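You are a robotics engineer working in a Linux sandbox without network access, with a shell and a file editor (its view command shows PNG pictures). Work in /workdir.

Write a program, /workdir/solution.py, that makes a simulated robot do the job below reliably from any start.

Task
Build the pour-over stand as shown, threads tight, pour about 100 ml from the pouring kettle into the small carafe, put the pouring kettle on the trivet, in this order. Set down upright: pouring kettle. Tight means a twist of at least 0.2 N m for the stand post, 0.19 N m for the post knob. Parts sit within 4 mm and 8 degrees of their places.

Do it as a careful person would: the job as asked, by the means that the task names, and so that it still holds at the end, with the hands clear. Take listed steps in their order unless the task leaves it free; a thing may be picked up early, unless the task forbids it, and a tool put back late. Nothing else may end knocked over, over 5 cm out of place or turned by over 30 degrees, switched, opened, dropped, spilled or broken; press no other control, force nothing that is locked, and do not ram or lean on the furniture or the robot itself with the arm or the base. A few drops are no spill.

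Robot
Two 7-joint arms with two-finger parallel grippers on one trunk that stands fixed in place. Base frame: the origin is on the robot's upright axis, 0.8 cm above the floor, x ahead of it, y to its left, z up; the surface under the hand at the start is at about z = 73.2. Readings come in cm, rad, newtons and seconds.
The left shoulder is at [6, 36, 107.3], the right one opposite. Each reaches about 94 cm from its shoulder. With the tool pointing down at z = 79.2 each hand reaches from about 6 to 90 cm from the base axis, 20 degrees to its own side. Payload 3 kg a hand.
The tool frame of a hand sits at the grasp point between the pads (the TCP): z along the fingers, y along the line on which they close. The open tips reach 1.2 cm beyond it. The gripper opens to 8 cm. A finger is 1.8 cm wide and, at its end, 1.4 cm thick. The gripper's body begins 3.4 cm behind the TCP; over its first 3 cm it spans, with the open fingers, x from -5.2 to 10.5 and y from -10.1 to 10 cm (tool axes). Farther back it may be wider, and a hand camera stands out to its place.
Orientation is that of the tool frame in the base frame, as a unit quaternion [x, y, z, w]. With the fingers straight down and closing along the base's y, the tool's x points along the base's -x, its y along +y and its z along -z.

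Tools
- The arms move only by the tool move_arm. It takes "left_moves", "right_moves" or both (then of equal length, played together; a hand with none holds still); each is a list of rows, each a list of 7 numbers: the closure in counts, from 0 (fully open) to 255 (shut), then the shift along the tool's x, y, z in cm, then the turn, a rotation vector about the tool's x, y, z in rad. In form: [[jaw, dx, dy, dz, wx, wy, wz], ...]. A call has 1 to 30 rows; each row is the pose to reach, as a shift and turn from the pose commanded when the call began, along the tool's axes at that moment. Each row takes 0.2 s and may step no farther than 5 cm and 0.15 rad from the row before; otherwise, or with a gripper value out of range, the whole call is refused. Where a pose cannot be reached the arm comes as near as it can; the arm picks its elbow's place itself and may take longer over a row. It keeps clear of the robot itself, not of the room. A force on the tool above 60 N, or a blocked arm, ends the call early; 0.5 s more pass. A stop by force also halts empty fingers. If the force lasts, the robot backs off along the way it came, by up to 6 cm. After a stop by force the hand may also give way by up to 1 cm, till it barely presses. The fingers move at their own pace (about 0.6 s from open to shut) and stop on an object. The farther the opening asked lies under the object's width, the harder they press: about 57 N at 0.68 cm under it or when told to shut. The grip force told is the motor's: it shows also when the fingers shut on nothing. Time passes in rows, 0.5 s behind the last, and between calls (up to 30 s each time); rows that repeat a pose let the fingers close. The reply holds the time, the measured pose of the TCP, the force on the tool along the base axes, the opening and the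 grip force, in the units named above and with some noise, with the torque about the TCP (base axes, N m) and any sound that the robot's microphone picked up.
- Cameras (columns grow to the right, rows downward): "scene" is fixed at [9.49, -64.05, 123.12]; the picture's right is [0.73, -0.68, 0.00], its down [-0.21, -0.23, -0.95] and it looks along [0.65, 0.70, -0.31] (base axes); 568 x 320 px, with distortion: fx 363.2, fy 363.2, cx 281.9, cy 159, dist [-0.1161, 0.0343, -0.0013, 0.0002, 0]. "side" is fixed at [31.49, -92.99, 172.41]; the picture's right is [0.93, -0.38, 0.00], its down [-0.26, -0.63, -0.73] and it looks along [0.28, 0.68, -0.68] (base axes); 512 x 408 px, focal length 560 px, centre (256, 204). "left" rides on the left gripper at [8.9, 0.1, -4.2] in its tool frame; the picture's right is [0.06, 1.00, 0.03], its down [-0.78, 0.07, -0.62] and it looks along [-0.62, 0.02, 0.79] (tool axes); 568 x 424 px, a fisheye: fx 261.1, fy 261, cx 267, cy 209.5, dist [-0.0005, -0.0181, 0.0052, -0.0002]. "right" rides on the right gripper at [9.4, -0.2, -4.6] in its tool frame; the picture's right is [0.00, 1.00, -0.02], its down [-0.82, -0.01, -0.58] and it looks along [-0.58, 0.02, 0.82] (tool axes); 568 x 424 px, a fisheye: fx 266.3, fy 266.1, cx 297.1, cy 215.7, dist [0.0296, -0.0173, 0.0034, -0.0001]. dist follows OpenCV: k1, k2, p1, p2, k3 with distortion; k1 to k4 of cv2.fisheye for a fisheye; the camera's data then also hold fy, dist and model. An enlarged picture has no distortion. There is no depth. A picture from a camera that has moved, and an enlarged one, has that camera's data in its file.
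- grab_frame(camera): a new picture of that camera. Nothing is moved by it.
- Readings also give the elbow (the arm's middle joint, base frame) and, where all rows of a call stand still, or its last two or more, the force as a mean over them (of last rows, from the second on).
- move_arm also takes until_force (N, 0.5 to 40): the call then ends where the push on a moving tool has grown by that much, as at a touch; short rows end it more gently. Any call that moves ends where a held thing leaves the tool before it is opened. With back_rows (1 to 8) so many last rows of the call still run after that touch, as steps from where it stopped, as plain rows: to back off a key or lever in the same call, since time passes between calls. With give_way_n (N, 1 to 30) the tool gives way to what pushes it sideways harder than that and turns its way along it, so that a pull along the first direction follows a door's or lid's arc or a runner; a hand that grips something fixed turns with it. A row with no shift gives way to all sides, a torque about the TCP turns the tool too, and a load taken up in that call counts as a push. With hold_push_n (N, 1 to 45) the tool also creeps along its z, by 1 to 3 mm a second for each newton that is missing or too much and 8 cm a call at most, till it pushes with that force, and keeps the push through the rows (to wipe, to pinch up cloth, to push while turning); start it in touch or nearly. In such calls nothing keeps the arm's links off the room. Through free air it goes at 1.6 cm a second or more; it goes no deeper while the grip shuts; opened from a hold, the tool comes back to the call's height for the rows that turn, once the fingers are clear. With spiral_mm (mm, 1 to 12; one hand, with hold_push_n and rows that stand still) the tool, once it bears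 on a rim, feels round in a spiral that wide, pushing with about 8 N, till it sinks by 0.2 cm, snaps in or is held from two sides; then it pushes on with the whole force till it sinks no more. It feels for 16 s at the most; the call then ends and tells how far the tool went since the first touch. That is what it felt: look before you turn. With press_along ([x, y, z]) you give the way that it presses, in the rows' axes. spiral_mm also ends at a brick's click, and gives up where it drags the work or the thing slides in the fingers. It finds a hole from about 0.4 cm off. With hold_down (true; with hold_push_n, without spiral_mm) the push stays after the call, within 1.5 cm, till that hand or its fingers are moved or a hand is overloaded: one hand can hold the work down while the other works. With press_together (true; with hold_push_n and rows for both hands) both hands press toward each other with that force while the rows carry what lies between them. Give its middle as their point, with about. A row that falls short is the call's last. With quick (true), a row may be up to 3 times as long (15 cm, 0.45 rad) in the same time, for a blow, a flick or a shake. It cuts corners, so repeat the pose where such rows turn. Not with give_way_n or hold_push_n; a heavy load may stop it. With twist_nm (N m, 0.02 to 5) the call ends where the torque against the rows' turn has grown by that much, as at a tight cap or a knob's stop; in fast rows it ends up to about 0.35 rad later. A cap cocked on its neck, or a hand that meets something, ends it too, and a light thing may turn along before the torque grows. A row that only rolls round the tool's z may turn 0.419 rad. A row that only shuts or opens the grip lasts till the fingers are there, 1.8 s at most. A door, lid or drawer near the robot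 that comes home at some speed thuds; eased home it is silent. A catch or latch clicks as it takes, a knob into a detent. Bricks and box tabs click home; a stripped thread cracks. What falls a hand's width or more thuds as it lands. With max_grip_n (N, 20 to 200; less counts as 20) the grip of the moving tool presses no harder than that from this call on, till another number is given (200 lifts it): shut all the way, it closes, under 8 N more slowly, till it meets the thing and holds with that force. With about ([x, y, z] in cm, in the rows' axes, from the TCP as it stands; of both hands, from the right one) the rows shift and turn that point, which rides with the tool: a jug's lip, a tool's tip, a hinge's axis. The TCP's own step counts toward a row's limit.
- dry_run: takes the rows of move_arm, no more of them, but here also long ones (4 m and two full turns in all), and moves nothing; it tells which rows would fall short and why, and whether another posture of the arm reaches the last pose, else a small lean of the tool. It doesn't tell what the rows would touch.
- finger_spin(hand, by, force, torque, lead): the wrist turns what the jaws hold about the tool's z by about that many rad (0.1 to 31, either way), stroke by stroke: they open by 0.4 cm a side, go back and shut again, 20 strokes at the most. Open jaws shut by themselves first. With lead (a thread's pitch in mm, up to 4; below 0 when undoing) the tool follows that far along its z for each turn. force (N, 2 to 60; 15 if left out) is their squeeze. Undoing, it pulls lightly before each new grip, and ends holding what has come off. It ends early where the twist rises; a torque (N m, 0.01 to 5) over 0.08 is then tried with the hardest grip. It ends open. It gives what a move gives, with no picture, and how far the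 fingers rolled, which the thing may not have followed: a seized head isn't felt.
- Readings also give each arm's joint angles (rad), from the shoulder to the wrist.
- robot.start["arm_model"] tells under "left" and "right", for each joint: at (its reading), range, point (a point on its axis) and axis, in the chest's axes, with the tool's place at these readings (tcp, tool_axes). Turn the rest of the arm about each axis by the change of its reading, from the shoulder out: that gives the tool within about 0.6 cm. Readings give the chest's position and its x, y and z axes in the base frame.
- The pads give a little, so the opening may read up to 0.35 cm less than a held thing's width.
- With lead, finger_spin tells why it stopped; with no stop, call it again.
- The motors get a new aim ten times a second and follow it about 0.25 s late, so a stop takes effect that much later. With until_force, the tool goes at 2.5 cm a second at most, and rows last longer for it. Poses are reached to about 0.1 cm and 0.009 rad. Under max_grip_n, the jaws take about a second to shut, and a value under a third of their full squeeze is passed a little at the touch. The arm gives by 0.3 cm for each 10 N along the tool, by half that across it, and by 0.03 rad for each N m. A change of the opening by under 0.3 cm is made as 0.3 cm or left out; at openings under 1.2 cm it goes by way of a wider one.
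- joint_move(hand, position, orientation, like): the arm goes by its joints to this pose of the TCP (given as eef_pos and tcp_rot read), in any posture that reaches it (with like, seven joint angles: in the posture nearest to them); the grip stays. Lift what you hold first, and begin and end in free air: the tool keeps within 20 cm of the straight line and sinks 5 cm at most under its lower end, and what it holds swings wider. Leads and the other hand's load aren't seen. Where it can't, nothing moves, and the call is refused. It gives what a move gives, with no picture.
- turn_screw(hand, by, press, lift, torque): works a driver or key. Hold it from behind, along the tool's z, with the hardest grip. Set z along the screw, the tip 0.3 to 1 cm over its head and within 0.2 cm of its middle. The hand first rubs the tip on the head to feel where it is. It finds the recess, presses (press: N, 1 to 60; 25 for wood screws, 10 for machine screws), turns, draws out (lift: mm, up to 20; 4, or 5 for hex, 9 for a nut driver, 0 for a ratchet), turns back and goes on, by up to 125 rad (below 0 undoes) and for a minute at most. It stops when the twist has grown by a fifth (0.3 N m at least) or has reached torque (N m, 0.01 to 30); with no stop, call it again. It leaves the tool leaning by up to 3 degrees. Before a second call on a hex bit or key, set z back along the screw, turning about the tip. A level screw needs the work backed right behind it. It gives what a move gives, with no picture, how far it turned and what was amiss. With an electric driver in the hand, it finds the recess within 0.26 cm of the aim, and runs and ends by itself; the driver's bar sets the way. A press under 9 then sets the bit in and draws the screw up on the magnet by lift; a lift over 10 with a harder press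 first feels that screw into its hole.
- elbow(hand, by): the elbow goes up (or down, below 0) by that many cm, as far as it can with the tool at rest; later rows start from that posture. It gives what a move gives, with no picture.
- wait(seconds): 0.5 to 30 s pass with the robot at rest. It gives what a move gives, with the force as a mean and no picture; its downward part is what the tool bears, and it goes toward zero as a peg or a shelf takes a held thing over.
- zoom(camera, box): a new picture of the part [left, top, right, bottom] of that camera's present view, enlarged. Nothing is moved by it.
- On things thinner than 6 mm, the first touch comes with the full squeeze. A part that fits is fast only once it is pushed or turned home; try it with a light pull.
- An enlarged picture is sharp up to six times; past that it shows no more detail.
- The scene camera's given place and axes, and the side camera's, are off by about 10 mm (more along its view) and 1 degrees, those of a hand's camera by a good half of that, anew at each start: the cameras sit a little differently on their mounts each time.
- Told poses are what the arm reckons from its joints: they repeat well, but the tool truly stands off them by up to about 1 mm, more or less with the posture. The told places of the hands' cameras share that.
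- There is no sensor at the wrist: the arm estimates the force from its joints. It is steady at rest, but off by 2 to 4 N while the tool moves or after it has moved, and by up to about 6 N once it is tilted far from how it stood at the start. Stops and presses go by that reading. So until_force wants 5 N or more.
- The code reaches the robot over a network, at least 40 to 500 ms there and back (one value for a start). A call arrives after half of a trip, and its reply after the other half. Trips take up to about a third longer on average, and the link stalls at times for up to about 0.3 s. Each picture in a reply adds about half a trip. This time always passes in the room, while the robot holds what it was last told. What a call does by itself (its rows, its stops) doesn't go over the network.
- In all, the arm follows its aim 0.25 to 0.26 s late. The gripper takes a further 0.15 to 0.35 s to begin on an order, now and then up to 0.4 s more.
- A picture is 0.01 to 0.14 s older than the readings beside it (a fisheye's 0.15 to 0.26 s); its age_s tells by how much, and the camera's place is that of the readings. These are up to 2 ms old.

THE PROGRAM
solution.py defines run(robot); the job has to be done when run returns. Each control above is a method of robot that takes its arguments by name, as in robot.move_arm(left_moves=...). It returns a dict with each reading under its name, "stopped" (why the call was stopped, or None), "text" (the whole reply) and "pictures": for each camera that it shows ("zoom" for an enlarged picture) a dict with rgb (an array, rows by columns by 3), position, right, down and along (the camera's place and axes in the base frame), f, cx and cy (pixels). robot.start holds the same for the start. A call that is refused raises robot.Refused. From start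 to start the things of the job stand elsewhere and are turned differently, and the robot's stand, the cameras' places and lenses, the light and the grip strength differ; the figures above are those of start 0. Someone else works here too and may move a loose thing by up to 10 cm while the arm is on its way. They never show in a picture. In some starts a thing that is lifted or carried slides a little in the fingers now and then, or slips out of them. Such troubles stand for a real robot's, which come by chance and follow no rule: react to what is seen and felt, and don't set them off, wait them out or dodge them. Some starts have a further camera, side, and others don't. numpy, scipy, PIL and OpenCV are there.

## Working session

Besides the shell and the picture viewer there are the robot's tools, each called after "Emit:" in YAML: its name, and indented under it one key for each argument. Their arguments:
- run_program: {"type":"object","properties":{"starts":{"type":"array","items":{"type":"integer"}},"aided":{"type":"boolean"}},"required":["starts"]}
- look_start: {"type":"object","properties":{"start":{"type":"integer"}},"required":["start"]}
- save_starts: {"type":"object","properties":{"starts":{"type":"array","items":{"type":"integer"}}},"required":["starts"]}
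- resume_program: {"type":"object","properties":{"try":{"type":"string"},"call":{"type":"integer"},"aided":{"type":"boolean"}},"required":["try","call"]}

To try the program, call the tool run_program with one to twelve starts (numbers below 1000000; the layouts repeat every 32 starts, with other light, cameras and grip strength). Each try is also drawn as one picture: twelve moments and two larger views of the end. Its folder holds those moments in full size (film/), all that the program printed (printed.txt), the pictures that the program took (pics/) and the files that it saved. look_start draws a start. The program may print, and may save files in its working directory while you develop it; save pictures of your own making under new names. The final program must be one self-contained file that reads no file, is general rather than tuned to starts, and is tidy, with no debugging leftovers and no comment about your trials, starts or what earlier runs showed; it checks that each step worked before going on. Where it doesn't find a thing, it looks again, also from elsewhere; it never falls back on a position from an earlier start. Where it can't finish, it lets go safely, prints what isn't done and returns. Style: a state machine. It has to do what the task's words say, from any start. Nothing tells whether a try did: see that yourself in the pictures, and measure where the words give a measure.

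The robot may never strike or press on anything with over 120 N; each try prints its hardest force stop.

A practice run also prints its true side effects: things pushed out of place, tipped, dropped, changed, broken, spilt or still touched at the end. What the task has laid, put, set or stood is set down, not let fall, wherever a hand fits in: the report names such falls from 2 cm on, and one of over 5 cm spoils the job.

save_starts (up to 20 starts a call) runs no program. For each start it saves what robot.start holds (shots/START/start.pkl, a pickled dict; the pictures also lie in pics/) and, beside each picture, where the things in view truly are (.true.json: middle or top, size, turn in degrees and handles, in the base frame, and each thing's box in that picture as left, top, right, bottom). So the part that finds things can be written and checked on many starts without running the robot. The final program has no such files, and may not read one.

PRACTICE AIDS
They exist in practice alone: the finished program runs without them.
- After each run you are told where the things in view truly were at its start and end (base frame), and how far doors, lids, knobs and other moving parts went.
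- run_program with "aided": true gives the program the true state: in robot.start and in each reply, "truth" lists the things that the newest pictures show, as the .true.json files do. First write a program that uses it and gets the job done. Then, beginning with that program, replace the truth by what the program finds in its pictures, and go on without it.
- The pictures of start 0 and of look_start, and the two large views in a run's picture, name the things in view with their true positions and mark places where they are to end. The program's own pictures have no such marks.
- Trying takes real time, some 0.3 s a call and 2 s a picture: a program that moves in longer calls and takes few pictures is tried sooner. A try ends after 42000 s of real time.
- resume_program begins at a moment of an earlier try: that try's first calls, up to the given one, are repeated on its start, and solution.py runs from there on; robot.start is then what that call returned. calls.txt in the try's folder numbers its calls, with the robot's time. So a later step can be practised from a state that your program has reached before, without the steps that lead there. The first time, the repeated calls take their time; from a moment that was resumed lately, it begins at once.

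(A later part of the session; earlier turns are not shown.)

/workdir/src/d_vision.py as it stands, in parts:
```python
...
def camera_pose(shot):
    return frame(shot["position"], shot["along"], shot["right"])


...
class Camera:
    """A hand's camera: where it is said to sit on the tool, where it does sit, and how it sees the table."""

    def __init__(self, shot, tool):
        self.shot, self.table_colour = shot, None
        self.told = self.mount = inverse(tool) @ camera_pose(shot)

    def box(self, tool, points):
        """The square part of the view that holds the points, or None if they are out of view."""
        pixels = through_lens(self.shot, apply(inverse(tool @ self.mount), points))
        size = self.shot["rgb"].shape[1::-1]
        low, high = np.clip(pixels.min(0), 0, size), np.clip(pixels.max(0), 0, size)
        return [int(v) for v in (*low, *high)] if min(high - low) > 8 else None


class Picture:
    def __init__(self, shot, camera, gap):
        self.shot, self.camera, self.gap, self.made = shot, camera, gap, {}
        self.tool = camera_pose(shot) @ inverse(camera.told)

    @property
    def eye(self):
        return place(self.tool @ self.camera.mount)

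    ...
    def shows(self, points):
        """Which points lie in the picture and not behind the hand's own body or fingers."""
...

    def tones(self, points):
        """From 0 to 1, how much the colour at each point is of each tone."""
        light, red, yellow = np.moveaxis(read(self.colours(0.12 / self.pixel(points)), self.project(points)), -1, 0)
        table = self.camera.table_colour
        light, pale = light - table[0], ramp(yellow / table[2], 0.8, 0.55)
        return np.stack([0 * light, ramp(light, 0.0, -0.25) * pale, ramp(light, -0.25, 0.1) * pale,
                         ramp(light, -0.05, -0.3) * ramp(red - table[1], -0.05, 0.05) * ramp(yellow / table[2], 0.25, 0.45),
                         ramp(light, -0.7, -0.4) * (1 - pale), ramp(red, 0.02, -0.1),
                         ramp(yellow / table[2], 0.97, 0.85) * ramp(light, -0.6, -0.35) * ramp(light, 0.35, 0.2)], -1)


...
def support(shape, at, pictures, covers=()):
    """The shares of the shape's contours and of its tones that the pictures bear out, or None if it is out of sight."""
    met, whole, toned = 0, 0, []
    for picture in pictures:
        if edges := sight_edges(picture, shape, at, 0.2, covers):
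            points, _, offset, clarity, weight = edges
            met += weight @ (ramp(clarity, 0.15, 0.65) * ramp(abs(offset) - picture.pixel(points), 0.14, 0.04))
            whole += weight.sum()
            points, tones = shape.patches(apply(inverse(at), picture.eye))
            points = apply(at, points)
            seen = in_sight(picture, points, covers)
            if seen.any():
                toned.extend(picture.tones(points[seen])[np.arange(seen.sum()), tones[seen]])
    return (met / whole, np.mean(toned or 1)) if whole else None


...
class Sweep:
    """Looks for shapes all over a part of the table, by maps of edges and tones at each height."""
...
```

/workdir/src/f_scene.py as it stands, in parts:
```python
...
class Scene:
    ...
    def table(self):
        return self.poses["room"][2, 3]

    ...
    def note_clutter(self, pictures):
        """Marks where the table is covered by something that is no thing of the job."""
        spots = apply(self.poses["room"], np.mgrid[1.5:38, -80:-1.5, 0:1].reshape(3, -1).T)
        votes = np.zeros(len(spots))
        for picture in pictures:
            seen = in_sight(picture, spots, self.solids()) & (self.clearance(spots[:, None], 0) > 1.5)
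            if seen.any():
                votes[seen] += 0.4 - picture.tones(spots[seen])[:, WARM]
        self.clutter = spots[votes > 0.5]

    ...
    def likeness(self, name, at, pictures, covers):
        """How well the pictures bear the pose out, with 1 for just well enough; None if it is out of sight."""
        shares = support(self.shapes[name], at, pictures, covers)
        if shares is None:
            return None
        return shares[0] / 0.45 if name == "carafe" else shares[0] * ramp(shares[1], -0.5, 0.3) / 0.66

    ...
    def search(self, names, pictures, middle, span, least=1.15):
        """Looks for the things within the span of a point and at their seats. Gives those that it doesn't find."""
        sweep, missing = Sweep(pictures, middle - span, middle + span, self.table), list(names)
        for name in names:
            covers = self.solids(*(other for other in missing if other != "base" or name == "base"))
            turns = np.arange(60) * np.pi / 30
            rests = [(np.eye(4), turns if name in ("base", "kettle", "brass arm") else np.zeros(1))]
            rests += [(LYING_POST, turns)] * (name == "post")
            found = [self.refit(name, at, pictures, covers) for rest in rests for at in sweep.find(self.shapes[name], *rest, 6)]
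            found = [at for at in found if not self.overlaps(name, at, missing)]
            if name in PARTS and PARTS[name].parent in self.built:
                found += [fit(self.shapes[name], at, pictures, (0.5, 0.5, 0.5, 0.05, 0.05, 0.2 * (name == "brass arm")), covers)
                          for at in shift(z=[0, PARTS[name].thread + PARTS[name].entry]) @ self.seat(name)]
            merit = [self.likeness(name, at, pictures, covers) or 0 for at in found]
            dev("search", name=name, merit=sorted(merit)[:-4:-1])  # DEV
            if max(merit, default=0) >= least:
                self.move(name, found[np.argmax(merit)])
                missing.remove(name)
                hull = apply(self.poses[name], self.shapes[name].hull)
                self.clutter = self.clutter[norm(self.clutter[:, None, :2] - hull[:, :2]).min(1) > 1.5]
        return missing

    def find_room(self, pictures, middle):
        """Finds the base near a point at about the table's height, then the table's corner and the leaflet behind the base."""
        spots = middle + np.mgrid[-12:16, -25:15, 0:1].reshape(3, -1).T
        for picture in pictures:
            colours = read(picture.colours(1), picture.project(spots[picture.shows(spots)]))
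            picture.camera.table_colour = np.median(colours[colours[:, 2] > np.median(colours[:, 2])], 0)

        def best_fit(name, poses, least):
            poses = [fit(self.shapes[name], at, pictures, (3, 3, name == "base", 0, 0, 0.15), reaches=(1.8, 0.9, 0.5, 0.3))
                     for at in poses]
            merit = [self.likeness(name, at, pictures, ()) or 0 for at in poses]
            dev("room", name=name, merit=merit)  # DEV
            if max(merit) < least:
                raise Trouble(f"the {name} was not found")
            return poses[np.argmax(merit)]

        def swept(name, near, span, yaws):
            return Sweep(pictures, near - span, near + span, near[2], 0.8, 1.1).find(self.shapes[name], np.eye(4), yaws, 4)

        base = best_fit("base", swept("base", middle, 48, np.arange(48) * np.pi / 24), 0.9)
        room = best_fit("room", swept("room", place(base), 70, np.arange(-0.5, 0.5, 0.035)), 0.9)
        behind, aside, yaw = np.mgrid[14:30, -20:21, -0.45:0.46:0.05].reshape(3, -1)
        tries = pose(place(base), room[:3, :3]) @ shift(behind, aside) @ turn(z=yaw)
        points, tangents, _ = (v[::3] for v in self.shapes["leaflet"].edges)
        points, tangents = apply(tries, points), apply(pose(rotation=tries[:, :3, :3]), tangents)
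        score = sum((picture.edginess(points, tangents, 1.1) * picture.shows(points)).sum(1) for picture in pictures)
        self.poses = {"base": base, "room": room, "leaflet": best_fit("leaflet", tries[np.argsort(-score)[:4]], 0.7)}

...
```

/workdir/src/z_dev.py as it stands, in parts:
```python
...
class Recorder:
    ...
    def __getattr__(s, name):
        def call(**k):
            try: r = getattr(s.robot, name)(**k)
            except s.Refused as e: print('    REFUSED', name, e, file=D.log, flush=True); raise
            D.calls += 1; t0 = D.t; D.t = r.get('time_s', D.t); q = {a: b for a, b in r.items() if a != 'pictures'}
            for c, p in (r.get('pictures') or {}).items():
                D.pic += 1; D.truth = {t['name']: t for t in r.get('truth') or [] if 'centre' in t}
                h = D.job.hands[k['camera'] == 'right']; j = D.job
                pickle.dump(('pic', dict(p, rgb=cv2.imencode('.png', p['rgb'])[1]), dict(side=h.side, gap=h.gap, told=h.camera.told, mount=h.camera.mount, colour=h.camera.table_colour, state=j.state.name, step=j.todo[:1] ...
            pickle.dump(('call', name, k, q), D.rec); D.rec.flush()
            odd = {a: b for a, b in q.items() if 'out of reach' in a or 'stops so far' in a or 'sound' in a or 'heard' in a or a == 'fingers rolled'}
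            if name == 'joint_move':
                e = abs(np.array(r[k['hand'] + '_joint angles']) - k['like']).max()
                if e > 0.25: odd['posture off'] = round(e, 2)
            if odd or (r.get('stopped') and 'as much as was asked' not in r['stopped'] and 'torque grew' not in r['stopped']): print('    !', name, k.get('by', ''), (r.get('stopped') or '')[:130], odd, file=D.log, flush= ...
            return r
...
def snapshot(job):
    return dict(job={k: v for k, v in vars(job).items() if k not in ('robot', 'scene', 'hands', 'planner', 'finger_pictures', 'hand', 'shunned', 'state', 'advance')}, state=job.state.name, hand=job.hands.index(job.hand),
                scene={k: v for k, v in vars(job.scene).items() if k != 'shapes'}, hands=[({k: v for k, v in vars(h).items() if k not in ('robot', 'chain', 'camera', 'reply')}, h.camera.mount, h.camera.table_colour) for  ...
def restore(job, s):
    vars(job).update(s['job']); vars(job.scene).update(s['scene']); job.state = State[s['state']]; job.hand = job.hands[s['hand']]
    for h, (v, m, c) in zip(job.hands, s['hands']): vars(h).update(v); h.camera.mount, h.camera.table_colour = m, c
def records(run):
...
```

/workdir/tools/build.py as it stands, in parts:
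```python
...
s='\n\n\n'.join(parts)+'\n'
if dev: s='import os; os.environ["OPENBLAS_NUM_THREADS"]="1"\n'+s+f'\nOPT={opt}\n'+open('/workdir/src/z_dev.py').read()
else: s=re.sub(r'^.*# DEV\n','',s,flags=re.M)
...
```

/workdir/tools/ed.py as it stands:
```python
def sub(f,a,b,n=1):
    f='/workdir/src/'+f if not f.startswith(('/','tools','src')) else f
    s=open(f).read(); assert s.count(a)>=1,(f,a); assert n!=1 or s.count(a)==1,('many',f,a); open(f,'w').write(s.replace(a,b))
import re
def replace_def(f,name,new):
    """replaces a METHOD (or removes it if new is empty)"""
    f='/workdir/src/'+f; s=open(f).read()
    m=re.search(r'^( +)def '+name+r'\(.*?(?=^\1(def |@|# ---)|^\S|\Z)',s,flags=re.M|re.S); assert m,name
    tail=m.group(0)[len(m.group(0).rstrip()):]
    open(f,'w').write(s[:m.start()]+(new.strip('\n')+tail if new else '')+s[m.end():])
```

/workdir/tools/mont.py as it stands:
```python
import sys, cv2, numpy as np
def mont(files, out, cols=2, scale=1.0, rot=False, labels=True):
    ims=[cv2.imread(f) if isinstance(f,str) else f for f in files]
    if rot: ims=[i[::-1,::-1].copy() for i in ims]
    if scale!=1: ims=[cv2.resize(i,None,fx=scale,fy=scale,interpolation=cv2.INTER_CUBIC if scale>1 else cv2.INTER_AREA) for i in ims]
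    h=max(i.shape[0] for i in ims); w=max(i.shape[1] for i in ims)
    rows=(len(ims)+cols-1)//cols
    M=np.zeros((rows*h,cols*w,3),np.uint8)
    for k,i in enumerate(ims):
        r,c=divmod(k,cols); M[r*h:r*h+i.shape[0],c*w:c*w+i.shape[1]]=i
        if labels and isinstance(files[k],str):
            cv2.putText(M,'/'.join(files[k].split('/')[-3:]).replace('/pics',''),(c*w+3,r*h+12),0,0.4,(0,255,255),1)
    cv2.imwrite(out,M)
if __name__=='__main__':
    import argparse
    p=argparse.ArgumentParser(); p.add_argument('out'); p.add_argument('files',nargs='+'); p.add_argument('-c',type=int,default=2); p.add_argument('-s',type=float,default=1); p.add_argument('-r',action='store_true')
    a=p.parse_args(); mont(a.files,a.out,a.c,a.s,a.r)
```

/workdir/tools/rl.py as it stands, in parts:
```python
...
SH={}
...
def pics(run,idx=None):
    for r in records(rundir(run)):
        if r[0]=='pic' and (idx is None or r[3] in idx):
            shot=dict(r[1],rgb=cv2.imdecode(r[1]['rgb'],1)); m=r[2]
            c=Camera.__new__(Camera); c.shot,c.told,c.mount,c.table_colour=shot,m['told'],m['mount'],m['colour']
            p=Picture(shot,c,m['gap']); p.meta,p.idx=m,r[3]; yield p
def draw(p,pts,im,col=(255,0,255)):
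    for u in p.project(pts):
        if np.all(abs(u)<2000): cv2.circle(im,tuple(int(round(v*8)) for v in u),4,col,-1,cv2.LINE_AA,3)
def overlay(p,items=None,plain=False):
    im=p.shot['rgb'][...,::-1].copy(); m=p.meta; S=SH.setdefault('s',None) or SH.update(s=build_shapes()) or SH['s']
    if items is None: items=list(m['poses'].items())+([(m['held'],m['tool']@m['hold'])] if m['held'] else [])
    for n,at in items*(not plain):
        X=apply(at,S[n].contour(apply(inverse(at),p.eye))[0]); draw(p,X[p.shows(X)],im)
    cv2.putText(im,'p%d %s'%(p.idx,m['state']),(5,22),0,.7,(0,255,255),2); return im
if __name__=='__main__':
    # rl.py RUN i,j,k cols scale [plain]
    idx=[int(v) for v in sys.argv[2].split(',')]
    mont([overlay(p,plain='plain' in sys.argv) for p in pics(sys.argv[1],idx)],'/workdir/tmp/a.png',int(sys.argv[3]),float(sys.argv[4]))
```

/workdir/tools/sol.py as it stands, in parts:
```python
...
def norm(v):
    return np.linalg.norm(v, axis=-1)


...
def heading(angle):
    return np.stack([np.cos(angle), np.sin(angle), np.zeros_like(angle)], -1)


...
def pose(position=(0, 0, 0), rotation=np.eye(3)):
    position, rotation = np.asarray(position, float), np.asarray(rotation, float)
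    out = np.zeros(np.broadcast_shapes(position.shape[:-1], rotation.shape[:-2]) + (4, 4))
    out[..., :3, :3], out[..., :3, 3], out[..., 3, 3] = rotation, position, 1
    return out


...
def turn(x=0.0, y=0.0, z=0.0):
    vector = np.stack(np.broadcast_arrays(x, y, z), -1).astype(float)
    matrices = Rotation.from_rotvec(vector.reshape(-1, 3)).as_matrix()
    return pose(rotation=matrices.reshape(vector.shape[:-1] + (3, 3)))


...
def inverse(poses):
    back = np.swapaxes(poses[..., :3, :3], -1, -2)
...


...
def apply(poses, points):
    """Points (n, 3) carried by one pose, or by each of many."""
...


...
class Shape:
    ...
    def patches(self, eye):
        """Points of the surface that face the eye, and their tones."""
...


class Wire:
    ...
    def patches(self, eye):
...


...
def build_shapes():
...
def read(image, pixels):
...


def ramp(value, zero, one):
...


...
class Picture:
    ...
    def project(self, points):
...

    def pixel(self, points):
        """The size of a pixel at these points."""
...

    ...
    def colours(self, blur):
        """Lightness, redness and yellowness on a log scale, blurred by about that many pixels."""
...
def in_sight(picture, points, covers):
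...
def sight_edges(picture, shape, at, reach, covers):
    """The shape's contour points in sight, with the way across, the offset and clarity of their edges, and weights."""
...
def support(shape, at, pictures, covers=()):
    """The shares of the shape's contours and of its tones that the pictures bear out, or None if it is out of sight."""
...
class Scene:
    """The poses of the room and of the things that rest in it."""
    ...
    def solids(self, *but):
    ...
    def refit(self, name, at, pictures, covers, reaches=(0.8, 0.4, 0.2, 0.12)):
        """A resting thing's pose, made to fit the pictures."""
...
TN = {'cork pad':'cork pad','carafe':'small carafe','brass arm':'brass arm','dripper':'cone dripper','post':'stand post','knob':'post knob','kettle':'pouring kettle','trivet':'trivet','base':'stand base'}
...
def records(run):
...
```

```bash
cd /workdir && sed -n '/^SEAT \[.post.\] right  call/,$p' runs/043_start0/log.txt | cut -c1-170 | head -70
```

```text
SEAT ['post'] right  call 155 t 230.4 cpu 32 cost 0.8
    hold p51 post by=[ 0.03  0.01 -0.  ] rot=[ 0.07 -0.58  0.  ] like=1.43 k=0 err=[-0.08 -0.02 -0.2 ]
    seat p51 high=-0.3
SCREW ['post'] right  call 157 t 235.9 cpu 32 cost 0.8
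    axis p51 far=0.37 angle=0.02
    stroke p51 turned=3.14 dz=0.09 firm=False off=[ 0.24 -0.17 -0.02] force=[ 3.6 -4.  18. ] gap=2.08
    stroke p51 turned=3.48 dz=0.07 firm=False off=[ 0.17 -0.06  0.03] force=[ 0.7 -1.9 15.4] gap=2.08
    stroke p51 turned=3.48 dz=0.08 firm=False off=[ 0.24 -0.09  0.02] force=[ 1.9 -3.1 15.9] gap=2.08
    stroke p51 turned=3.49 dz=0.12 firm=False off=[ 0.18 -0.04  0.01] force=[-1.9 -5.2 17.9] gap=2.08
    stroke p51 turned=3.48 dz=0.11 firm=False off=[ 0.21 -0.07 -0.06] force=[ 4.9  1.  14.8] gap=2.11
    stroke p51 turned=3.47 dz=0.1 firm=False off=[0.24 0.04 0.02] force=[ 4.2 -2.8 15.6] gap=2.08
    stroke p51 turned=3.14 dz=0.11 firm=False off=[ 0.61  0.32 -0.04] force=[ 0.1  1.7 14.6] gap=2.11
    stroke p51 turned=0.35 dz=0.06 firm=False off=[ 0.51  0.47 -0.06] force=[ 0.6  0.9 15.5] gap=2.11
    ! move_arm  stopped in row 9 (right hand): the held thing left the tool; the commanded pose is now the measured one {}
    stroke p51 turned=0.29 dz=0.52 firm=False off=[ 0.11  0.34 -0.56] force=[ 1.6 -0.1  0.7] gap=0.0
Trouble in SCREW: the fingers missed the thing to be screwed
RECOVER ['post'] right  call 213 t 365.1 cpu 32 cost 0.8
SEARCH ['post'] right  call 216 t 377.7 cpu 32 cost 0.8
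    search p53 base merit=[1.34 1.12 0.8 ]
    search p53 post merit=[1.38 1.27 0.51]
PLAN ['post'] right  call 224 t 388.4 cpu 35 cost 0.9
PICK ['post'] left  call 224 t 388.4 cpu 36 cost 1.6
    measure p55 post by=[ 0.12  0.07 -0.15] like=1.37 err=[-0.02  0.06 -0.04]
SCREW ['post'] left  call 234 t 409.9 cpu 36 cost 1.6
    axis p55 far=0.07 angle=0.0
    stroke p55 turned=0.27 dz=0.03 firm=True off=[ 0.81 -0.13 -0.02] force=[-1.6 -1.   0.5] gap=2.08
    screw p55 spare=-6
RELEASE ['post'] left  call 242 t 423.2 cpu 36 cost 1.6
CHECK ['post'] left  call 244 t 427.2 cpu 36 cost 1.6
    measure p56 base by=[ 0.02 -0.83 -0.  ] like=1.34 err=[ 0.1  -0.03  0.02]
    check p56 post off=[ 0.06 -0.14 -0.  ] rot=[ 0.02 -0.1  -0.  ] like=1.37 err=[-0.05 -0.02  0.07]
PLAN ['brass arm'] left  call 247 t 429.5 cpu 37 cost 0.8
PICK ['brass arm'] left  call 247 t 429.5 cpu 37 cost 1.8
    measure p58 brass arm by=[ 0.07 -0.03 -0.  ] like=1.45 err=[-0.01 -0.05  0.02]
CARRY ['brass arm'] left  call 256 t 448.4 cpu 38 cost 1.8
    hold p59 brass arm by=[ 0.03 -0.02  0.08] rot=[0.16 0.28 0.53] like=1.24 k=0 err=[ 0.01 -0.03  0.05]
    REFUSED joint_move it found no way there; nothing moved
Trouble in CARRY: it found no way there; nothing moved
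RECOVER ['brass arm'] left  call 258 t 452.1 cpu 40 cost 0.9
SEARCH ['brass arm'] left  call 258 t 452.1 cpu 40 cost 0.9
PLAN ['brass arm'] left  call 258 t 452.1 cpu 40 cost 0.9
CARRY ['brass arm'] left  call 258 t 452.1 cpu 40 cost 0.9
    hold p60 brass arm by=[ 0.02 -0.01  0.01] rot=[ 0.05 -0.1   0.03] like=1.35 k=0 err=[ 0.01  0.02 -0.  ]
    REFUSED joint_move it found no way there; nothing moved
Trouble in CARRY: it found no way there; nothing moved
RECOVER ['brass arm'] left  call 259 t 452.1 cpu 40 cost 0.8
SEARCH ['brass arm'] left  call 259 t 452.1 cpu 40 cost 0.8
PLAN ['brass arm'] left  call 259 t 452.1 cpu 40 cost 0.8
CARRY ['brass arm'] left  call 259 t 452.1 cpu 40 cost 0.8
    hold p61 brass arm by=[ 0.02 -0.01 -0.01] rot=[ 0.06  0.06 -0.07] like=1.3 k=0 err=[0.03 0.03 0.1 ]
    REFUSED joint_move it found no way there; nothing moved
Trouble in CARRY: it found no way there; nothing moved
poured 0 cpu 40
```

```bash
cd /workdir && for s in 1 3 5 7 8; do echo "== $s"; grep "stroke\|^SCREW\|axis" runs/043_start$s/log.txt | sed 's/ p[0-9]* / /; s/turned=//; s/firm=False//; s/force=.*gap=/g/' | tr -s ' ' | cut -c1-70 | awk '/stroke/{sub(/ stroke/,""); printf "%s |", $0; next}{printf "\n%s", $0}'; echo; done; cd tools; python - <<'E'
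from rl import *
for s in (0,1,3,5,7,8):
    last=None; out=[]
    for p in records(f'043_start{s}'):
        if p[0]!='pic': continue
        m=p[2]; T=m['truth']
        if 'stand base' in T and m['step'] and m['step'][0] in('post','knob') and m['state'] in('AIM','CHECK') and TN[m['step'][0]] in T:
            t=T[TN[m['step'][0]]]
            v=(m['step'][0],m['state'],T['stand base']['yaw'],round((t['yaw']-T['stand base']['yaw'])%360), (T['brass arm']['yaw']-T['stand base']['yaw']) if m['step'][0]=='knob' else None)
            if v[:2]!=(last or [0])[:2]: out.append(v)
            else: out[-1]=v
            last=v
    print(s,out)
E
```

```text
== 1

SCREW ['post'] left call 127 t 197.9 cpu 28 cost 0.8
 axis far=0.07 angle=0.01 2.78 dz=0.14 off=[ 0.11 -0.03 -0.01] g2.1 | 3.46 dz=0.12 off=[ 0.07 -0.03 -0.05] g2.1 | 3.46 dz=0.16 off=[ 0.02 -0.03 -0.07] g2.1 | 3.45 dz=0.12 off=[ 0.1 -0.01 -0.08] g2.11 | 3.46 dz=0.17 off=[ 0.09 -0.01 -0.01] g2.1 | 3.46 dz=0.11 off=[ 0.12 -0.01 -0.07] g2.11 | 3.45 dz=0.18 off=[ 0.17 0.01 -0.09] g2.12 | 0.36 dz=0.14 off=[ 0.27 0.07 -0.12] g2.12 | 0.32 dz=0.16 firm=True off=[ 0.13 0.09 -0.08] g2.11 |
== 3

SCREW ['post'] left call 147 t 240.2 cpu 36 cost 0.8
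 axis far=0.2 angle=0.02 1.72 dz=0.08 off=[ 0.16 -0.08 -0.07] g2.12 | 3.45 dz=0.17 off=[ 0.04 -0.06 -0.02] g2.09 | 3.46 dz=0.17 off=[ 0.01 -0.07 -0.1 ] g2.12 | 3.47 dz=0.2 off=[ 0.06 -0.06 -0.04] g2.12 | 3.46 dz=0.19 off=[-0.02 -0.03 -0.12] g2.12 | 3.44 dz=0.19 off=[ 0.03 -0.02 -0.1 ] g2.12 | 3.44 dz=0.16 off=[ 0.12 -0. -0.03] g2.12 | 1.15 dz=0.23 off=[ 0.26 -0.09 -0.12] g2.14 | 0.37 dz=0.19 off=[ 0.04 -0.01 -0.2 ] g2.14 | 0.5 dz=0.3 firm=True off=[ 0.12 0.09 -0.28] g2.12 |
SCREW ['knob'] left call 290 t 522.5 cpu 46 cost 1.0
 axis far=0.11 angle=0.02 0.78 dz=0.25 off=[ 0.03 -0.15 -0.22] g2.55 | 3.54 dz=0.11 off=[-0.05 -0.15 0.01] g2.53 | 3.55 dz=0.23 off=[-0.14 -0.15 -0.2 ] g2.53 | 3.55 dz=0.23 off=[-0.08 -0.13 -0.16] g2.53 | 3.55 dz=0.24 off=[-0. -0.1 -0.1] g2.53 | 3.56 dz=0.26 off=[ 0.01 -0.12 -0.15] g2.53 | 3.54 dz=0.21 off=[-0. -0.12 -0.17] g2.53 | 3.54 dz=0.23 off=[-0.02 -0.09 -0.15] g2.53 | 3.54 dz=0.24 off=[-0.02 -0.07 -0.15] g2.53 | 3.53 dz=0.23 off=[-0.02 -0.05 -0.14] g2.53 | 1.76 dz=0.24 off=[ 0.14 -0.08 -0.22] g2.53 | 0.49 dz=0.38 firm=True off=[ 0.29 0.13 -0.42] g2.58 |
== 5

SCREW ['post'] left call 158 t 253.7 cpu 38 cost 0.8
 axis far=0.12 angle=0.01 3.11 dz=0.08 off=[ 0.01 -0.02 0.03] g2.07 | 3.44 dz=0.1 off=[ 0.1 -0.02 -0. ] g2.07 | 3.44 dz=0.08 off=[ 0.11 -0.01 -0.08] g2.07 | 3.44 dz=0.12 off=[ 0.16 -0.02 0.03] g2.11 | 3.43 dz=0.13 off=[ 0.15 -0.02 -0.04] g2.07 | 3.44 dz=0.09 off=[ 0.13 -0.02 -0.02] g2.11 | 3.01 dz=0.16 firm=True off=[ 0.16 0.05 -0.09] g2.07 |
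== 7

SCREW ['post'] left call 210 t 348.5 cpu 51 cost 0.8
 axis far=0.18 angle=0.01 3.17 dz=0.06 off=[-0.1 0.07 -0.06] g2.09 | 3.46 dz=0.09 off=[-0.18 0.03 0.02] g2.09 | 3.46 dz=0.07 off=[-0.18 0.05 -0.02] g2.09 | 3.46 dz=0.05 off=[-0.15 0.02 0.02] g2.09 | 3.46 dz=0.1 off=[-0.12 0.06 0.02] g2.09 | 3.45 dz=0.07 off=[-0.17 0.05 -0.02] g2.09 | 3.04 dz=0.15 firm=True off=[-0.1 0.06 -0.08] g2.12 |
SCREW ['knob'] left call 371 t 669.3 cpu 73 cost 1.0
 axis far=0.24 angle=0.0 2.52 dz=0.07 off=[-0.11 0.15 0.07] g2.53 | 3.54 dz=0.08 off=[-0.01 0.14 0.02] g2.53 | 3.55 dz=0.07 off=[-0.01 0.15 0. ] g2.62 | 3.54 dz=0.07 off=[0.02 0.17 0.04] g2.69 | 3.55 dz=0.08 off=[0.14 0.16 0.02] g2.69 | 3.53 dz=0.08 off=[ 0.08 0.16 -0.02] g2.6 | 3.55 dz=0.1 off=[ 0.14 0.18 -0.03] g2.53 | 3.54 dz=0.06 off=[ 0.06 0.18 -0.03] g2.6 | 3.53 dz=0.07 off=[ 0.19 0.16 -0. ] g2.67 | 3.52 dz=0.06 off=[ 0.19 0.18 -0.02] g2.69 | 1.48 dz=0.04 off=[0.03 0.31 0.01] g2.53 | 0.26 dz=0.06 firm=True off=[-0.13 0.13 -0.05] g2.53 |
== 8

SCREW ['post'] right call 183 t 312.3 cpu 35 cost 0.8
 axis far=0.24 angle=0.01 0.98 dz=0.06 off=[ 0.12 0.03 -0.04] g2.11 | 3.43 dz=0.09 off=[ 0.2 -0.06 0.1 ] g2.08 | 3.46 dz=0.11 off=[ 0.16 -0.06 0.02] g2.09 | 3.47 dz=0.13 off=[ 0.24 -0.08 -0.02] g2.09 | 3.45 dz=0.11 off=[ 0.28 -0.13 -0.02] g2.09 | 3.46 dz=0.09 off=[ 0.28 -0.15 -0.02] g2.09 | 3.45 dz=0.12 off=[ 0.26 -0.26 -0.07] g2.11 | 1.79 dz=0.05 firm=True off=[ 0.8 0.22 -0.03] g2.11 |
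SCREW ['knob'] right call 277 t 527.4 cpu 40 cost 1.0
 axis far=0.15 angle=0.01 0.89 dz=0.03 off=[-0.06 -0.18 0.13] g2.54 | 3.51 dz=0.1 off=[-0.01 0.01 -0.04] g2.52 | 3.52 dz=0.1 off=[ 0.09 0.01 -0.01] g2.63 | 3.52 dz=0.1 off=[ 0.19 -0.01 0.01] g2.69 | 3.51 dz=0.12 off=[ 0.23 -0.03 0.02] g2.67 | 3.52 dz=0.15 off=[ 0.24 -0.07 -0.02] g2.54 | 3.51 dz=0.09 off=[ 0.25 -0.21 -0.06] g2.59 | 3.52 dz=0.13 off=[ 0.18 -0.11 -0.06] g2.68 | 3.52 dz=0.12 off=[ 0.18 -0.1 -0.07] g2.69 | 3.51 dz=0.13 off=[ 0.19 -0.08 -0.03] g2.59 | 3.21 dz=0.13 firm=True off=[ 0.29 -0.04 -0.02] g2.52 |
0 [('post', 'AIM', -42.0, 0, None), ('post', 'CHECK', -63.0, 1, None)]
1 [('post', 'AIM', -50.0, 301, None), ('post', 'CHECK', -49.0, 301, None), ('knob', 'AIM', -49.0, 215, -1.0)]
3 [('post', 'AIM', -79.0, 322, None), ('post', 'CHECK', -80.0, 322, None), ('knob', 'AIM', -80.0, 236, 0.0), ('knob', 'CHECK', -77.0, 214, 1.0)]
5 [('post', 'AIM', -78.0, 300, None), ('post', 'CHECK', -78.0, 300, None), ('knob', 'AIM', -78.0, 85, 0.0)]
7 [('post', 'AIM', -61.0, 263, None), ('post', 'CHECK', -58.0, 263, None), ('knob', 'AIM', -58.0, 232, 0.0), ('knob', 'CHECK', -56.0, 195, 1.0)]
8 [('post', 'AIM', -131.0, 254, None), ('post', 'CHECK', -138.0, 254, None), ('knob', 'AIM', -138.0, 349, -1.0), ('knob', 'CHECK', -142.0, 317, -2.0)]
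```

```bash
cd /workdir && for s in 0 1 5 7 8; do echo "== $s"; grep -B2 "^Trouble" runs/043_start$s/log.txt | grep -v "^--\|stroke\|REFUSED\|hold p\|^[A-Z]* \[" | cut -c1-150; done
```

```text
== 0
    measure p26 base by=[-0.03  0.06 -0.  ] like=0.98 err=[ 0.18 -0.11  0.02]
Trouble in CHECK: the base is not where it was
    ! move_arm  stopped in row 9 (right hand): the held thing left the tool; the commanded pose is now the measured one {}
Trouble in SCREW: the fingers missed the thing to be screwed
Trouble in CARRY: it found no way there; nothing moved
Trouble in CARRY: it found no way there; nothing moved
Trouble in CARRY: it found no way there; nothing moved
== 1
    measure p48 base by=[-0.03  0.2   0.  ] like=1.0 err=[ 0.04  0.03 -0.1 ]
Trouble in CHECK: the base is not where it was
    measure p54 base by=[-0.03 -0.08 -0.  ] like=0.95 err=[ 0.04 -0.05 -0.1 ]
Trouble in CHECK: the base is not where it was
    measure p59 base by=[-0.11 -0.1  -0.  ] like=0.87 err=[-0.04 -0.03 -0.1 ]
Trouble in CHECK: the base is not where it was
    measure p80 base by=[0.02 0.01 0.  ] like=1.35 err=[ 0.04  0.01 -0.1 ]
    measure p80 brass arm by=[-0.61  0.28  0.  ] like=0.73 err=[-0.68  0.47  0.2 ]
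Trouble in AIM: the brass arm is not where it was
    measure p86 base by=[-0.01 -0.13  0.  ] like=1.22 err=[ 0.07  0.01 -0.1 ]
    measure p86 brass arm by=[-0.36  0.18  0.  ] like=0.7 err=[-0.4   0.38  0.2 ]
Trouble in AIM: the brass arm is not where it was
== 5
    measure p56 brass arm by=[-0.07  0.01 -0.  ] like=0.98 err=[-0.02  0.01 -0.22]
Trouble in PICK: the brass arm is not where it was
    measure p60 brass arm by=[-0.04 -0.01 -0.  ] like=0.95 err=[-0.03  0.01 -0.22]
Trouble in PICK: the brass arm is not where it was
    measure p64 brass arm by=[-0.04  0.01 -0.  ] like=0.92 err=[-0.03  0.04 -0.22]
Trouble in PICK: the brass arm is not where it was
    measure p80 base by=[-0.01  0.01 -0.  ] like=1.38 err=[ 0.03  0.05 -0.22]
    measure p80 brass arm by=[0.08 0.55 0.  ] like=0.56 err=[0.04 0.76 0.08]
Trouble in AIM: the brass arm is not where it was
    measure p86 base by=[-0.09 -0.09 -0.  ] like=1.41 err=[-0.   -0.02 -0.22]
    measure p86 brass arm by=[-0.03  0.58  0.  ] like=0.63 err=[-0.09  0.72  0.08]
Trouble in AIM: the brass arm is not where it was
== 7
    search p20 post merit=[0.32 0.11 0.1 ]
    search p21 post merit=[0.49 0.29 0.18]
Trouble in SEARCH: not found: post
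    measure p71 brass arm by=[ 0.02 -0.05  0.  ] like=1.44 err=[ 0.05 -0.01 -0.15]
Trouble in PICK: the fingers missed the brass arm
== 8
    measure p19 cork pad by=[-0.11 -0.01 -0.  ] like=0.97 err=[-0.04  0.01 -0.01]
Trouble in PICK: the cork pad is not where it was
    measure p41 base by=[ 0.26  0.3  -0.  ] like=1.32 err=[ 0.03  0.05 -0.01]
    check p41 carafe off=[-0.22 -0.38  0.01] rot=[ 0.13 -0.17 -0.  ] like=1.61 err=[-0.07  0.07 -0.21]
Trouble in CHECK: the carafe is not in its place
    around p88 dripper like=0.27
Trouble in PICK: the dripper has been moved
    measure p100 kettle by=[-0.05 -0.02 -0.  ] like=0.86 err=[ 0.05  0.11 -0.07]
Trouble in PICK: the kettle is not where it was
    measure p104 kettle by=[-0.04  0.01 -0.  ] like=0.85 err=[ 0.06  0.12 -0.07]
Trouble in PICK: the kettle is not where it was
```

```bash
cd /workdir/tools && cat > why.py <<'E'
"""why.py RUN:start:pic:name ... : support figures and a picture with met (green) / unmet (red) contour"""
from rl import *
def scene_of(p):
    m=p.meta; sc=Scene.__new__(Scene); sc.shapes=SH.setdefault('s',None) or SH.update(s=build_shapes()) or SH['s']; sc.poses=dict(m['poses']); sc.built=m['built']; return sc
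def covers_of(sc,p,n):
    m=p.meta; return sc.solids(n)+([(sc.shapes[m['held']],m['tool']@m['hold'])] if m['held'] not in (None,n) else [])
if __name__=='__main__':
  ims=[]
  for a in sys.argv[1:]:
    r,s,i,n=a.split(':'); n=n.replace('-',' '); p=next(pics(f'{r}:{s}',[int(i)])); sc=scene_of(p); cov=covers_of(sc,p,n)
    at=sc.refit(n,sc.poses[n],[p],cov) if n in sc.poses else p.meta['tool']@p.meta['hold']; sh=sc.shapes[n]
    im=overlay(p,[]); e=sight_edges(p,sh,at,0.2,cov)
    if e:
        pts,_,off,cl,w=e; ok=ramp(cl,.15,.65)*ramp(abs(off)-p.pixel(pts),.14,.04)
        draw(p,pts[ok>.5],im,(0,255,0)); draw(p,pts[ok<=.5],im,(0,0,255))
    X,t=sh.patches(apply(inverse(at),p.eye)); X=apply(at,X); seen=in_sight(p,X,cov); c=read(p.colours(2),p.project(X[seen]))
    print(a,np.round(support(sh,at,[p],cov) or 0,2),'table',p.camera.table_colour,{k:np.median(c[t[seen]==k],0) for k in set(t[seen].tolist())}); ims.append(im)
  mont(ims,'/workdir/tmp/a.png',min(len(ims),3),1 if len(ims)<3 else .75)
E
python why.py 043:0:26:base 043:1:59:base 043:5:64:brass-arm 043:8:19:cork-pad 043:8:88:dripper 043:8:100:kettle
```

```text
043:0:26:base [0.65 0.89] table [4.9  0.18 0.47] {1: array([4.25, 0.04, 0.13], dtype=float32)}
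043:1:59:base [0.9  0.01] table [4.15 0.12 0.6 ] {1: array([ 4.35, -0.01,  0.03], dtype=float32)}
043:5:64:brass-arm [0.9  0.04] table [5.   0.18 0.31] {4: array([4.25, 0.27, 1.07], dtype=float32)}
043:8:19:cork-pad [0.64 0.81] table [5.07 0.13 0.62] {4: array([4.75, 0.19, 0.62], dtype=float32)}
043:8:88:dripper [0.22 0.15] table [5.07 0.13 0.62] {2: array([5.22, 0.14, 0.77], dtype=float32), 5: array([5.18, 0.16, 0.79], dtype=float32)}
043:8:100:kettle [0.9  0.01] table [5.07 0.13 0.62] {3: array([4.79, 0.09, 0.33], dtype=float32)}
```

View /workdir/tmp/a.png

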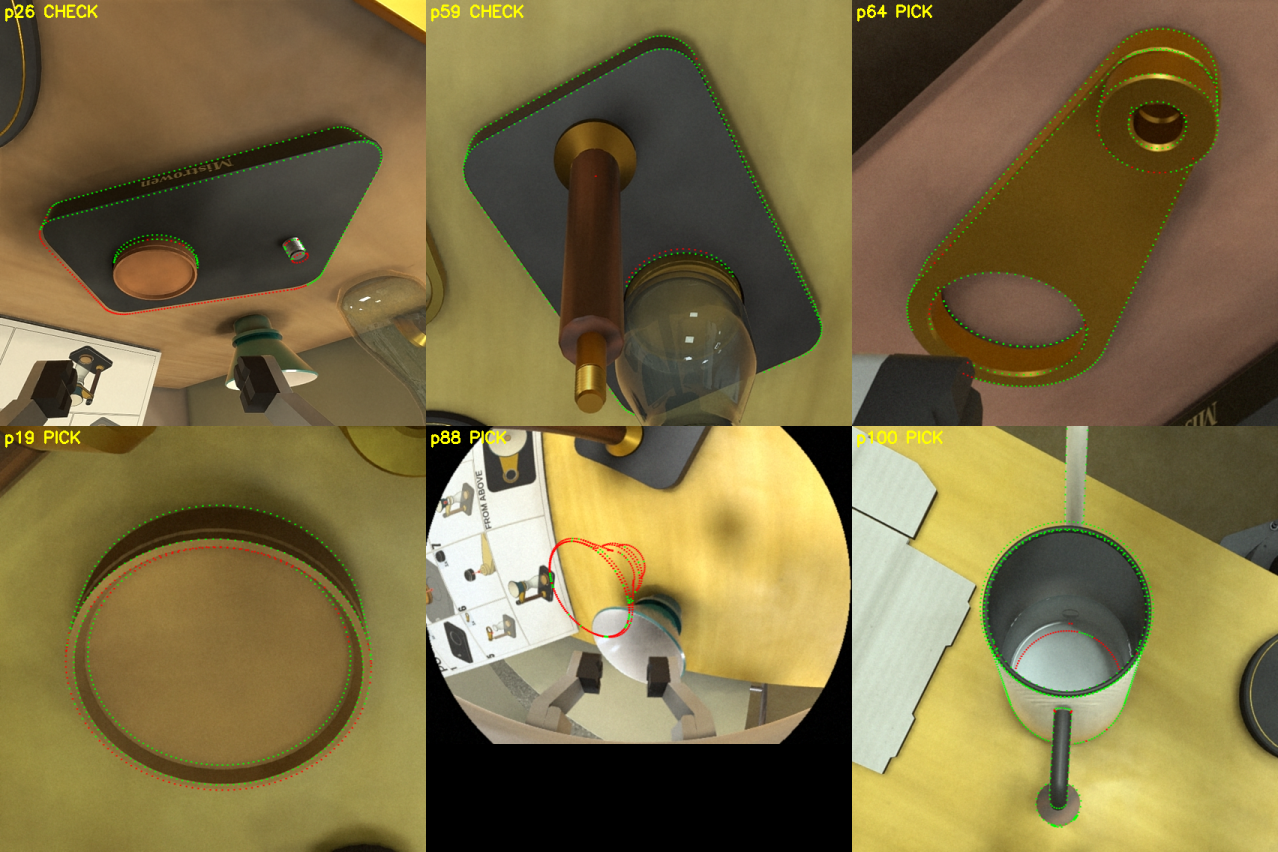

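```bash
cd /workdir && cat > tmp/p.py <<'E'
from ed import *
sub('d_vision.py','''    """A hand's camera: where it is said to sit on the tool, where it does sit, and how it sees the table."""''','''    """A hand's camera: where it is said to sit on the tool, and where it does sit."""''')
sub('d_vision.py',"        self.shot, self.table_colour = shot, None\n","        self.shot = shot\n")
sub('d_vision.py',"        self.tool = camera_pose(shot) @ inverse(camera.told)\n","        self.tool, self.table_colour = camera_pose(shot) @ inverse(camera.told), None\n")
sub('d_vision.py','''    def tones(self, points):
''','''    def gauge(self, spots):
        """Notes how the table looks, from spots of which a good part are bare. Tones are judged against that."""
        colours = read(self.colours(1), self.project(spots[self.shows(spots)]))
        if len(colours) < 20:
            colours = self.colours(1).reshape(-1, 3)
        self.table_colour = np.median(colours[colours[:, 2] >= np.median(colours[:, 2])], 0)

    def tones(self, points):
''')
sub('d_vision.py',"        table = self.camera.table_colour\n","        table = self.table_colour\n")
sub('d_vision.py','''            whole += weight.sum()
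            points, tones''','''            whole += weight.sum()
        if edges and picture.table_colour is not None:
            points, tones''')
sub('f_scene.py','''        spots = middle + np.mgrid[-12:16, -25:15, 0:1].reshape(3, -1).T
        for picture in pictures:
            colours = read(picture.colours(1), picture.project(spots[picture.shows(spots)]))
            picture.camera.table_colour = np.median(colours[colours[:, 2] > np.median(colours[:, 2])], 0)
''','''        for picture in pictures:
            picture.gauge(middle + np.mgrid[-12:16, -25:15, 0:1].reshape(3, -1).T)
''')
sub('f_scene.py','''        sweep, missing = Sweep(''','''        for picture in pictures:
            picture.gauge(apply(self.poses["room"], np.mgrid[2:38, -70:-2, 0:1].reshape(3, -1).T))
        sweep, missing = Sweep(''')
sub('z_dev.py',"colour=h.camera.table_colour, ","")
sub('z_dev.py',"h.camera.mount, h.camera.table_colour) for","h.camera.mount, None) for")
sub('z_dev.py',"h.camera.mount, h.camera.table_colour = m, c","h.camera.mount = m")
sub('z_dev.py',"'shunned', 'state',","'shunned', 'empty', 'state',")
sub('tools/rl.py',"c.shot,c.told,c.mount,c.table_colour=shot,m['told'],m['mount'],m['colour']","c.shot,c.told,c.mount=shot,m['told'],m['mount']")
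E
PYTHONPATH=tools python tmp/p.py && python tools/build.py dev && cat tools/surv.py && cd tools && cat > neg.py <<'E'
"""edge-only likeness at the right place and at wrong places, for close pictures"""
from why import *
from multiprocessing import Pool
def one(run):
    rng=np.random.default_rng(0); out=[]
    ms=[(r[3],r[2]['name'],r[2]['at']) for r in records(run) if r[0]=='dev' and r[1]=='measure']
    for p in pics(run,{m[0] for m in ms}):
        sc=scene_of(p)
        for i,n,at in ms:
            if i!=p.idx: continue
            cov=covers_of(sc,p,n); out.append((n,1,sc.likeness(n,at,[p],cov),run,i))
            for k in range(3):
                w=sc.refit(n,pose(heading(rng.uniform(0,7))*rng.uniform(1.5,6))@at@(turn(z=rng.normal(0,.2)) if at[2,2]>.9 else np.eye(4)),[p],cov)
                mid=sc.shapes[n].middle
                if norm(apply(w,mid)-apply(at,mid))>.5: out.append((n,0,sc.likeness(n,w,[p],cov),run,i,norm(apply(w,mid)-apply(at,mid))))
    return out
with Pool(2) as P: R=sum(P.map(one,[os.path.basename(d) for d in glob.glob('/workdir/runs/043*')]),[])
for n in sorted({r[0] for r in R}):
    a=[r[2] for r in R if r[0]==n and r[1] and r[2] is not None]; b=sorted([(round(r[2],2),round(r[5],1)) for r in R if r[0]==n and not r[1] and r[2] is not None])
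    print(n,'right',np.sort(a)[:5],'wrong',len(b),[(float(x),float(y)) for x,y in b[-5:]])
E
python neg.py
```

```text
1932 lines
"""surv.py RUN... : errors of the scene at the first PLAN (or last) snapshot against shots truth"""
from rl import *
import json
def truth(s):
    T={}
    for f in glob.glob(f'/workdir/shots/{s%32}/pics/000_*.true.json'):
        for t in json.load(open(f))['things']:
            c=t.get('centre') or t.get('top')
            if c: T[t['name']]=np.array(c)
    return T
if __name__=='__main__':
  for a in sys.argv[1:]:
    for d in sorted(glob.glob(f'/workdir/runs/{a}_*'),key=lambda d:int(d.split('start')[1])):
        s=int(d.split('start')[1]); T=truth(s); job=job_at(f'{a}:{s}',state='PLAN') if any(r[0]=='snap' and r[2]['state']=='PLAN' for r in records(os.path.basename(d))) else job_at(f'{a}:{s}'); sc=job.scene
        m=[l.split('merit=')[1].strip() for l in open(d+'/log.txt') if 'merit=' in l and 'room' in l][:3]
        print(s,*m,end=' ')
        if 'room' in sc.poses:
            R=inverse(sc.poses['room']); print('z%.2f'%(sc.table-T['cork pad'][2]+.7),place(R@sc.poses['base'])[:2].round(1),place(R@sc.poses['leaflet'])[:2].round(1),np.degrees(yaw_of(R@sc.poses['leaflet'])).round(),*['%s %.1f'%(n,e) for n in LOOSE for e in [norm(apply(sc.poses[n],sc.shapes[n].middle)[:2]-T[TN[n]][:2]) if n in sc.poses else 99] if e>.25],end='')
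        print()
base right [0.98 1.05 1.12 1.13 1.2 ] wrong 248 [(0.89, 3.3), (0.92, 2.1), (0.94, 5.3), (0.97, 4.0), (1.0, 1.5)]
brass arm right [0.68 0.69 0.72 0.73 0.78] wrong 62 [(0.57, 3.3), (0.63, 1.0), (0.63, 5.0), (0.81, 1.0), (0.83, 2.1)]
carafe right [1.52 1.56 1.62 1.65 1.7 ] wrong 21 [(0.4, 5.6), (0.41, 5.1), (0.43, 4.9), (0.48, 4.2), (0.5, 2.7)]
cork pad right [0.97 0.97 1.05 1.18 1.21] wrong 38 [(0.39, 2.9), (0.39, 5.4), (0.39, 5.8), (0.49, 5.6), (0.5, 5.4)]
dripper right [1.01 1.1  1.28 1.3  1.32] wrong 17 [(0.16, 3.5), (0.2, 3.4), (0.27, 3.0), (0.38, 0.9), (0.43, 1.5)]
kettle right [1.32 1.36 1.36 1.4 ] wrong 12 [(0.26, 5.9), (0.27, 2.4), (0.28, 4.7), (0.31, 3.2), (0.31, 3.2)]
knob right [1.45 1.46 1.46 1.48 1.49] wrong 15 [(0.29, 3.7), (0.31, 2.8), (0.31, 3.4), (0.38, 2.8), (0.42, 2.9)]
post right [1.24 1.26 1.34 1.36 1.37] wrong 59 [(0.63, 5.6), (0.68, 1.2), (0.76, 1.2), (0.8, 2.1), (0.92, 3.0)]
```

```bash
cd /workdir && for s in 0 1 3 5 7 8; do echo "== $s"; awk '/^AIM/{n=$2$3} /aim p/{a=$0} /seat p/{sub(/.*miss=/,"",a); printf "\n%s %s %s", n, a, $3} /spiral p/{printf " spiral %s %s", $3, ($4?substr($0,index($0,"found")+6,150):"-")} /check p/{s=$0; sub(/.*off=/,"",s); sub(/rot=.*err=/," err ",s); printf " | %s", s}' runs/043_start$s/log.txt | sed 's/stopped in row . (.* hand): //' | grep "|" | cut -c1-260; done
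```

```text
== 0
['corkpad'] [ 0.01 -0.01] high=-0.0 | [ 0.08 -0.15  0.  ]  err [-0.11 -0.04  0.02]
['carafe']left [0.02 0.  ] high=-0.19 | [-0.04  0.13 -0.  ]  err [ 0.02 -0.05 -0.09]
['post']right [-0.04 -0.03] high=-0.3 | [ 0.06 -0.14 -0.  ]  err [-0.05 -0.02  0.07]
== 1
['corkpad'] [ 0.02 -0.05] high=0.04 | [ 0.22 -0.05  0.  ]  err [ 0.14 -0.03 -0.1 ]
['carafe']left [-0. -0.] high=-0.12 | [-0.17  0.03 -0.01]  err [ 0.03 -0.04 -0.31]
['post']left [-0.03 -0.  ] high=-0.01 | [ 0.07 -0.07 -0.  ]  err [-0.06 -0.   -0.15]
['brassarm'] [-0.03 -0.05] high=1.66 spiral high=-0.19 it sank and bears again, or is held from two sides; the commanded pose is now the measured one | [ 0.03 -0.01  0.  ]  err [-0.07  0.11 -0.05]
== 3
['corkpad'] [0.04 0.01] high=0.07 | [ 0.08 -0.11  0.01]  err [ 0.04  0.02 -0.13]
['carafe']left [-0.01  0.02] high=-0.05 | [ 0.17 -0.11 -0.  ]  err [ 0.03  0.03 -0.24]
['post']left [-0.   -0.01] high=-0.04 | [ 0.06 -0.15 -0.  ]  err [ 0.13  0.08 -0.09]
['brassarm'] [0.03 0.03] high=3.12 spiral high=-0.21 it sank and bears again, or is held from two sides; the commanded pose is now the measured one | [-0.04 -0.02 -0.  ]  err [ 0.03  0.05 -0.11]
['knob']left [-0.01 -0.02] high=0.34 spiral high=0.16 - | [-0.05 -0.24 -0.  ]  err [0.08 0.07 0.02]
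['dripper']left [-0.02 -0.02] high=0.1 | [ 0.32 -0.19  0.04]  err [ 0.16 -0.1  -0.09]
== 5
['corkpad'] [0.01 0.04] high=0.38 spiral high=-0.01 it sank and bears again, or is held from two sides; the commanded pose is now the measured one | [-0.01 -0.13  0.01]  err [-0.02 -0.08 -0.21]
['carafe']left [-0.   -0.05] high=0.21 | [-0.05 -0.15 -0.  ]  err [-0.11  0.03 -0.33]
['post']left [-0.03  0.02] high=0.05 | [-0.01 -0.18 -0.  ]  err [-0.07  0.07 -0.17]
['brassarm'] [0.01 0.06] high=0.01 | [ 0.02 -0.04 -0.  ]  err [-0.01  0.13 -0.11]
== 7
['corkpad'] [-0.05 -0.  ] high=-0.05 | [ 0.08 -0.04  0.  ]  err [ 0.03  0.09 -0.15]
['carafe']left [-0.04 -0.02] high=0.21 | [ 0.21 -0.08 -0.  ]  err [ 0.01  0.07 -0.36]
['post']left [ 0.03 -0.06] high=0.01 | [ 0.17 -0.09 -0.  ]  err [ 0.   -0.03 -0.2 ]
['brassarm'] [ 0.02 -0.05] high=-0.07 | [-0.05 -0.04 -0.  ]  err [-0.04  0.09 -0.07]
['knob']left [-0.05  0.01] high=0.26 spiral high=-0.18 it sank and bears again, or is held from two sides; the commanded pose is now the measured one | [-0.08 -0.31 -0.  ]  err [-0.07  0.05 -0.1 ]
['dripper']left [ 0.   -0.05] high=2.27 spiral high=-0.05 it sank and bears again, or is held from two sides; the commanded pose is now the measured one | [ 0.31 -0.13  0.03]  err [ 0.16  0.07 -0.22]
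== 8
['corkpad'] [0.01 0.01] high=0.22 spiral high=-0.16 - | [-0.07 -0.05  0.  ]  err [-0.03  0.   -0.01]
['carafe']right [ 0.15 -0.02] high=-0.23 | [-0.22 -0.38  0.01]  err [-0.07  0.07 -0.21]
['carafe']right [ 0.01 -0.02] high=-0.2 | [ 0.01 -0.22  0.  ]  err [-0.11  0.17 -0.22]
['post']right [-0.    0.03] high=0.37 spiral high=-0.4 it sank and bears again, or is held from two sides; the commanded pose is now the measured one | [-0.19 -0.18 -0.  ]  err [-0.05  0.07 -0.06]
['brassarm'] [-0.03  0.02] high=2.8 spiral high=-0.43 it sank and bears again, or is held from two sides; the commanded pose is now the measured one | [-0.07 -0.04  0.  ]  err [0.01 0.16 0.02]
['knob']right [ 0.05 -0.  ] high=0.26 spiral high=-0.12 - | [-0.28  0.08 -0.  ]  err [-0.2   0.15  0.04]
['dripper']right [-0.03  0.02] high=-0.08 | [-0.25  0.21  0.01]  err [-0.02 -0.   -0.09]
```

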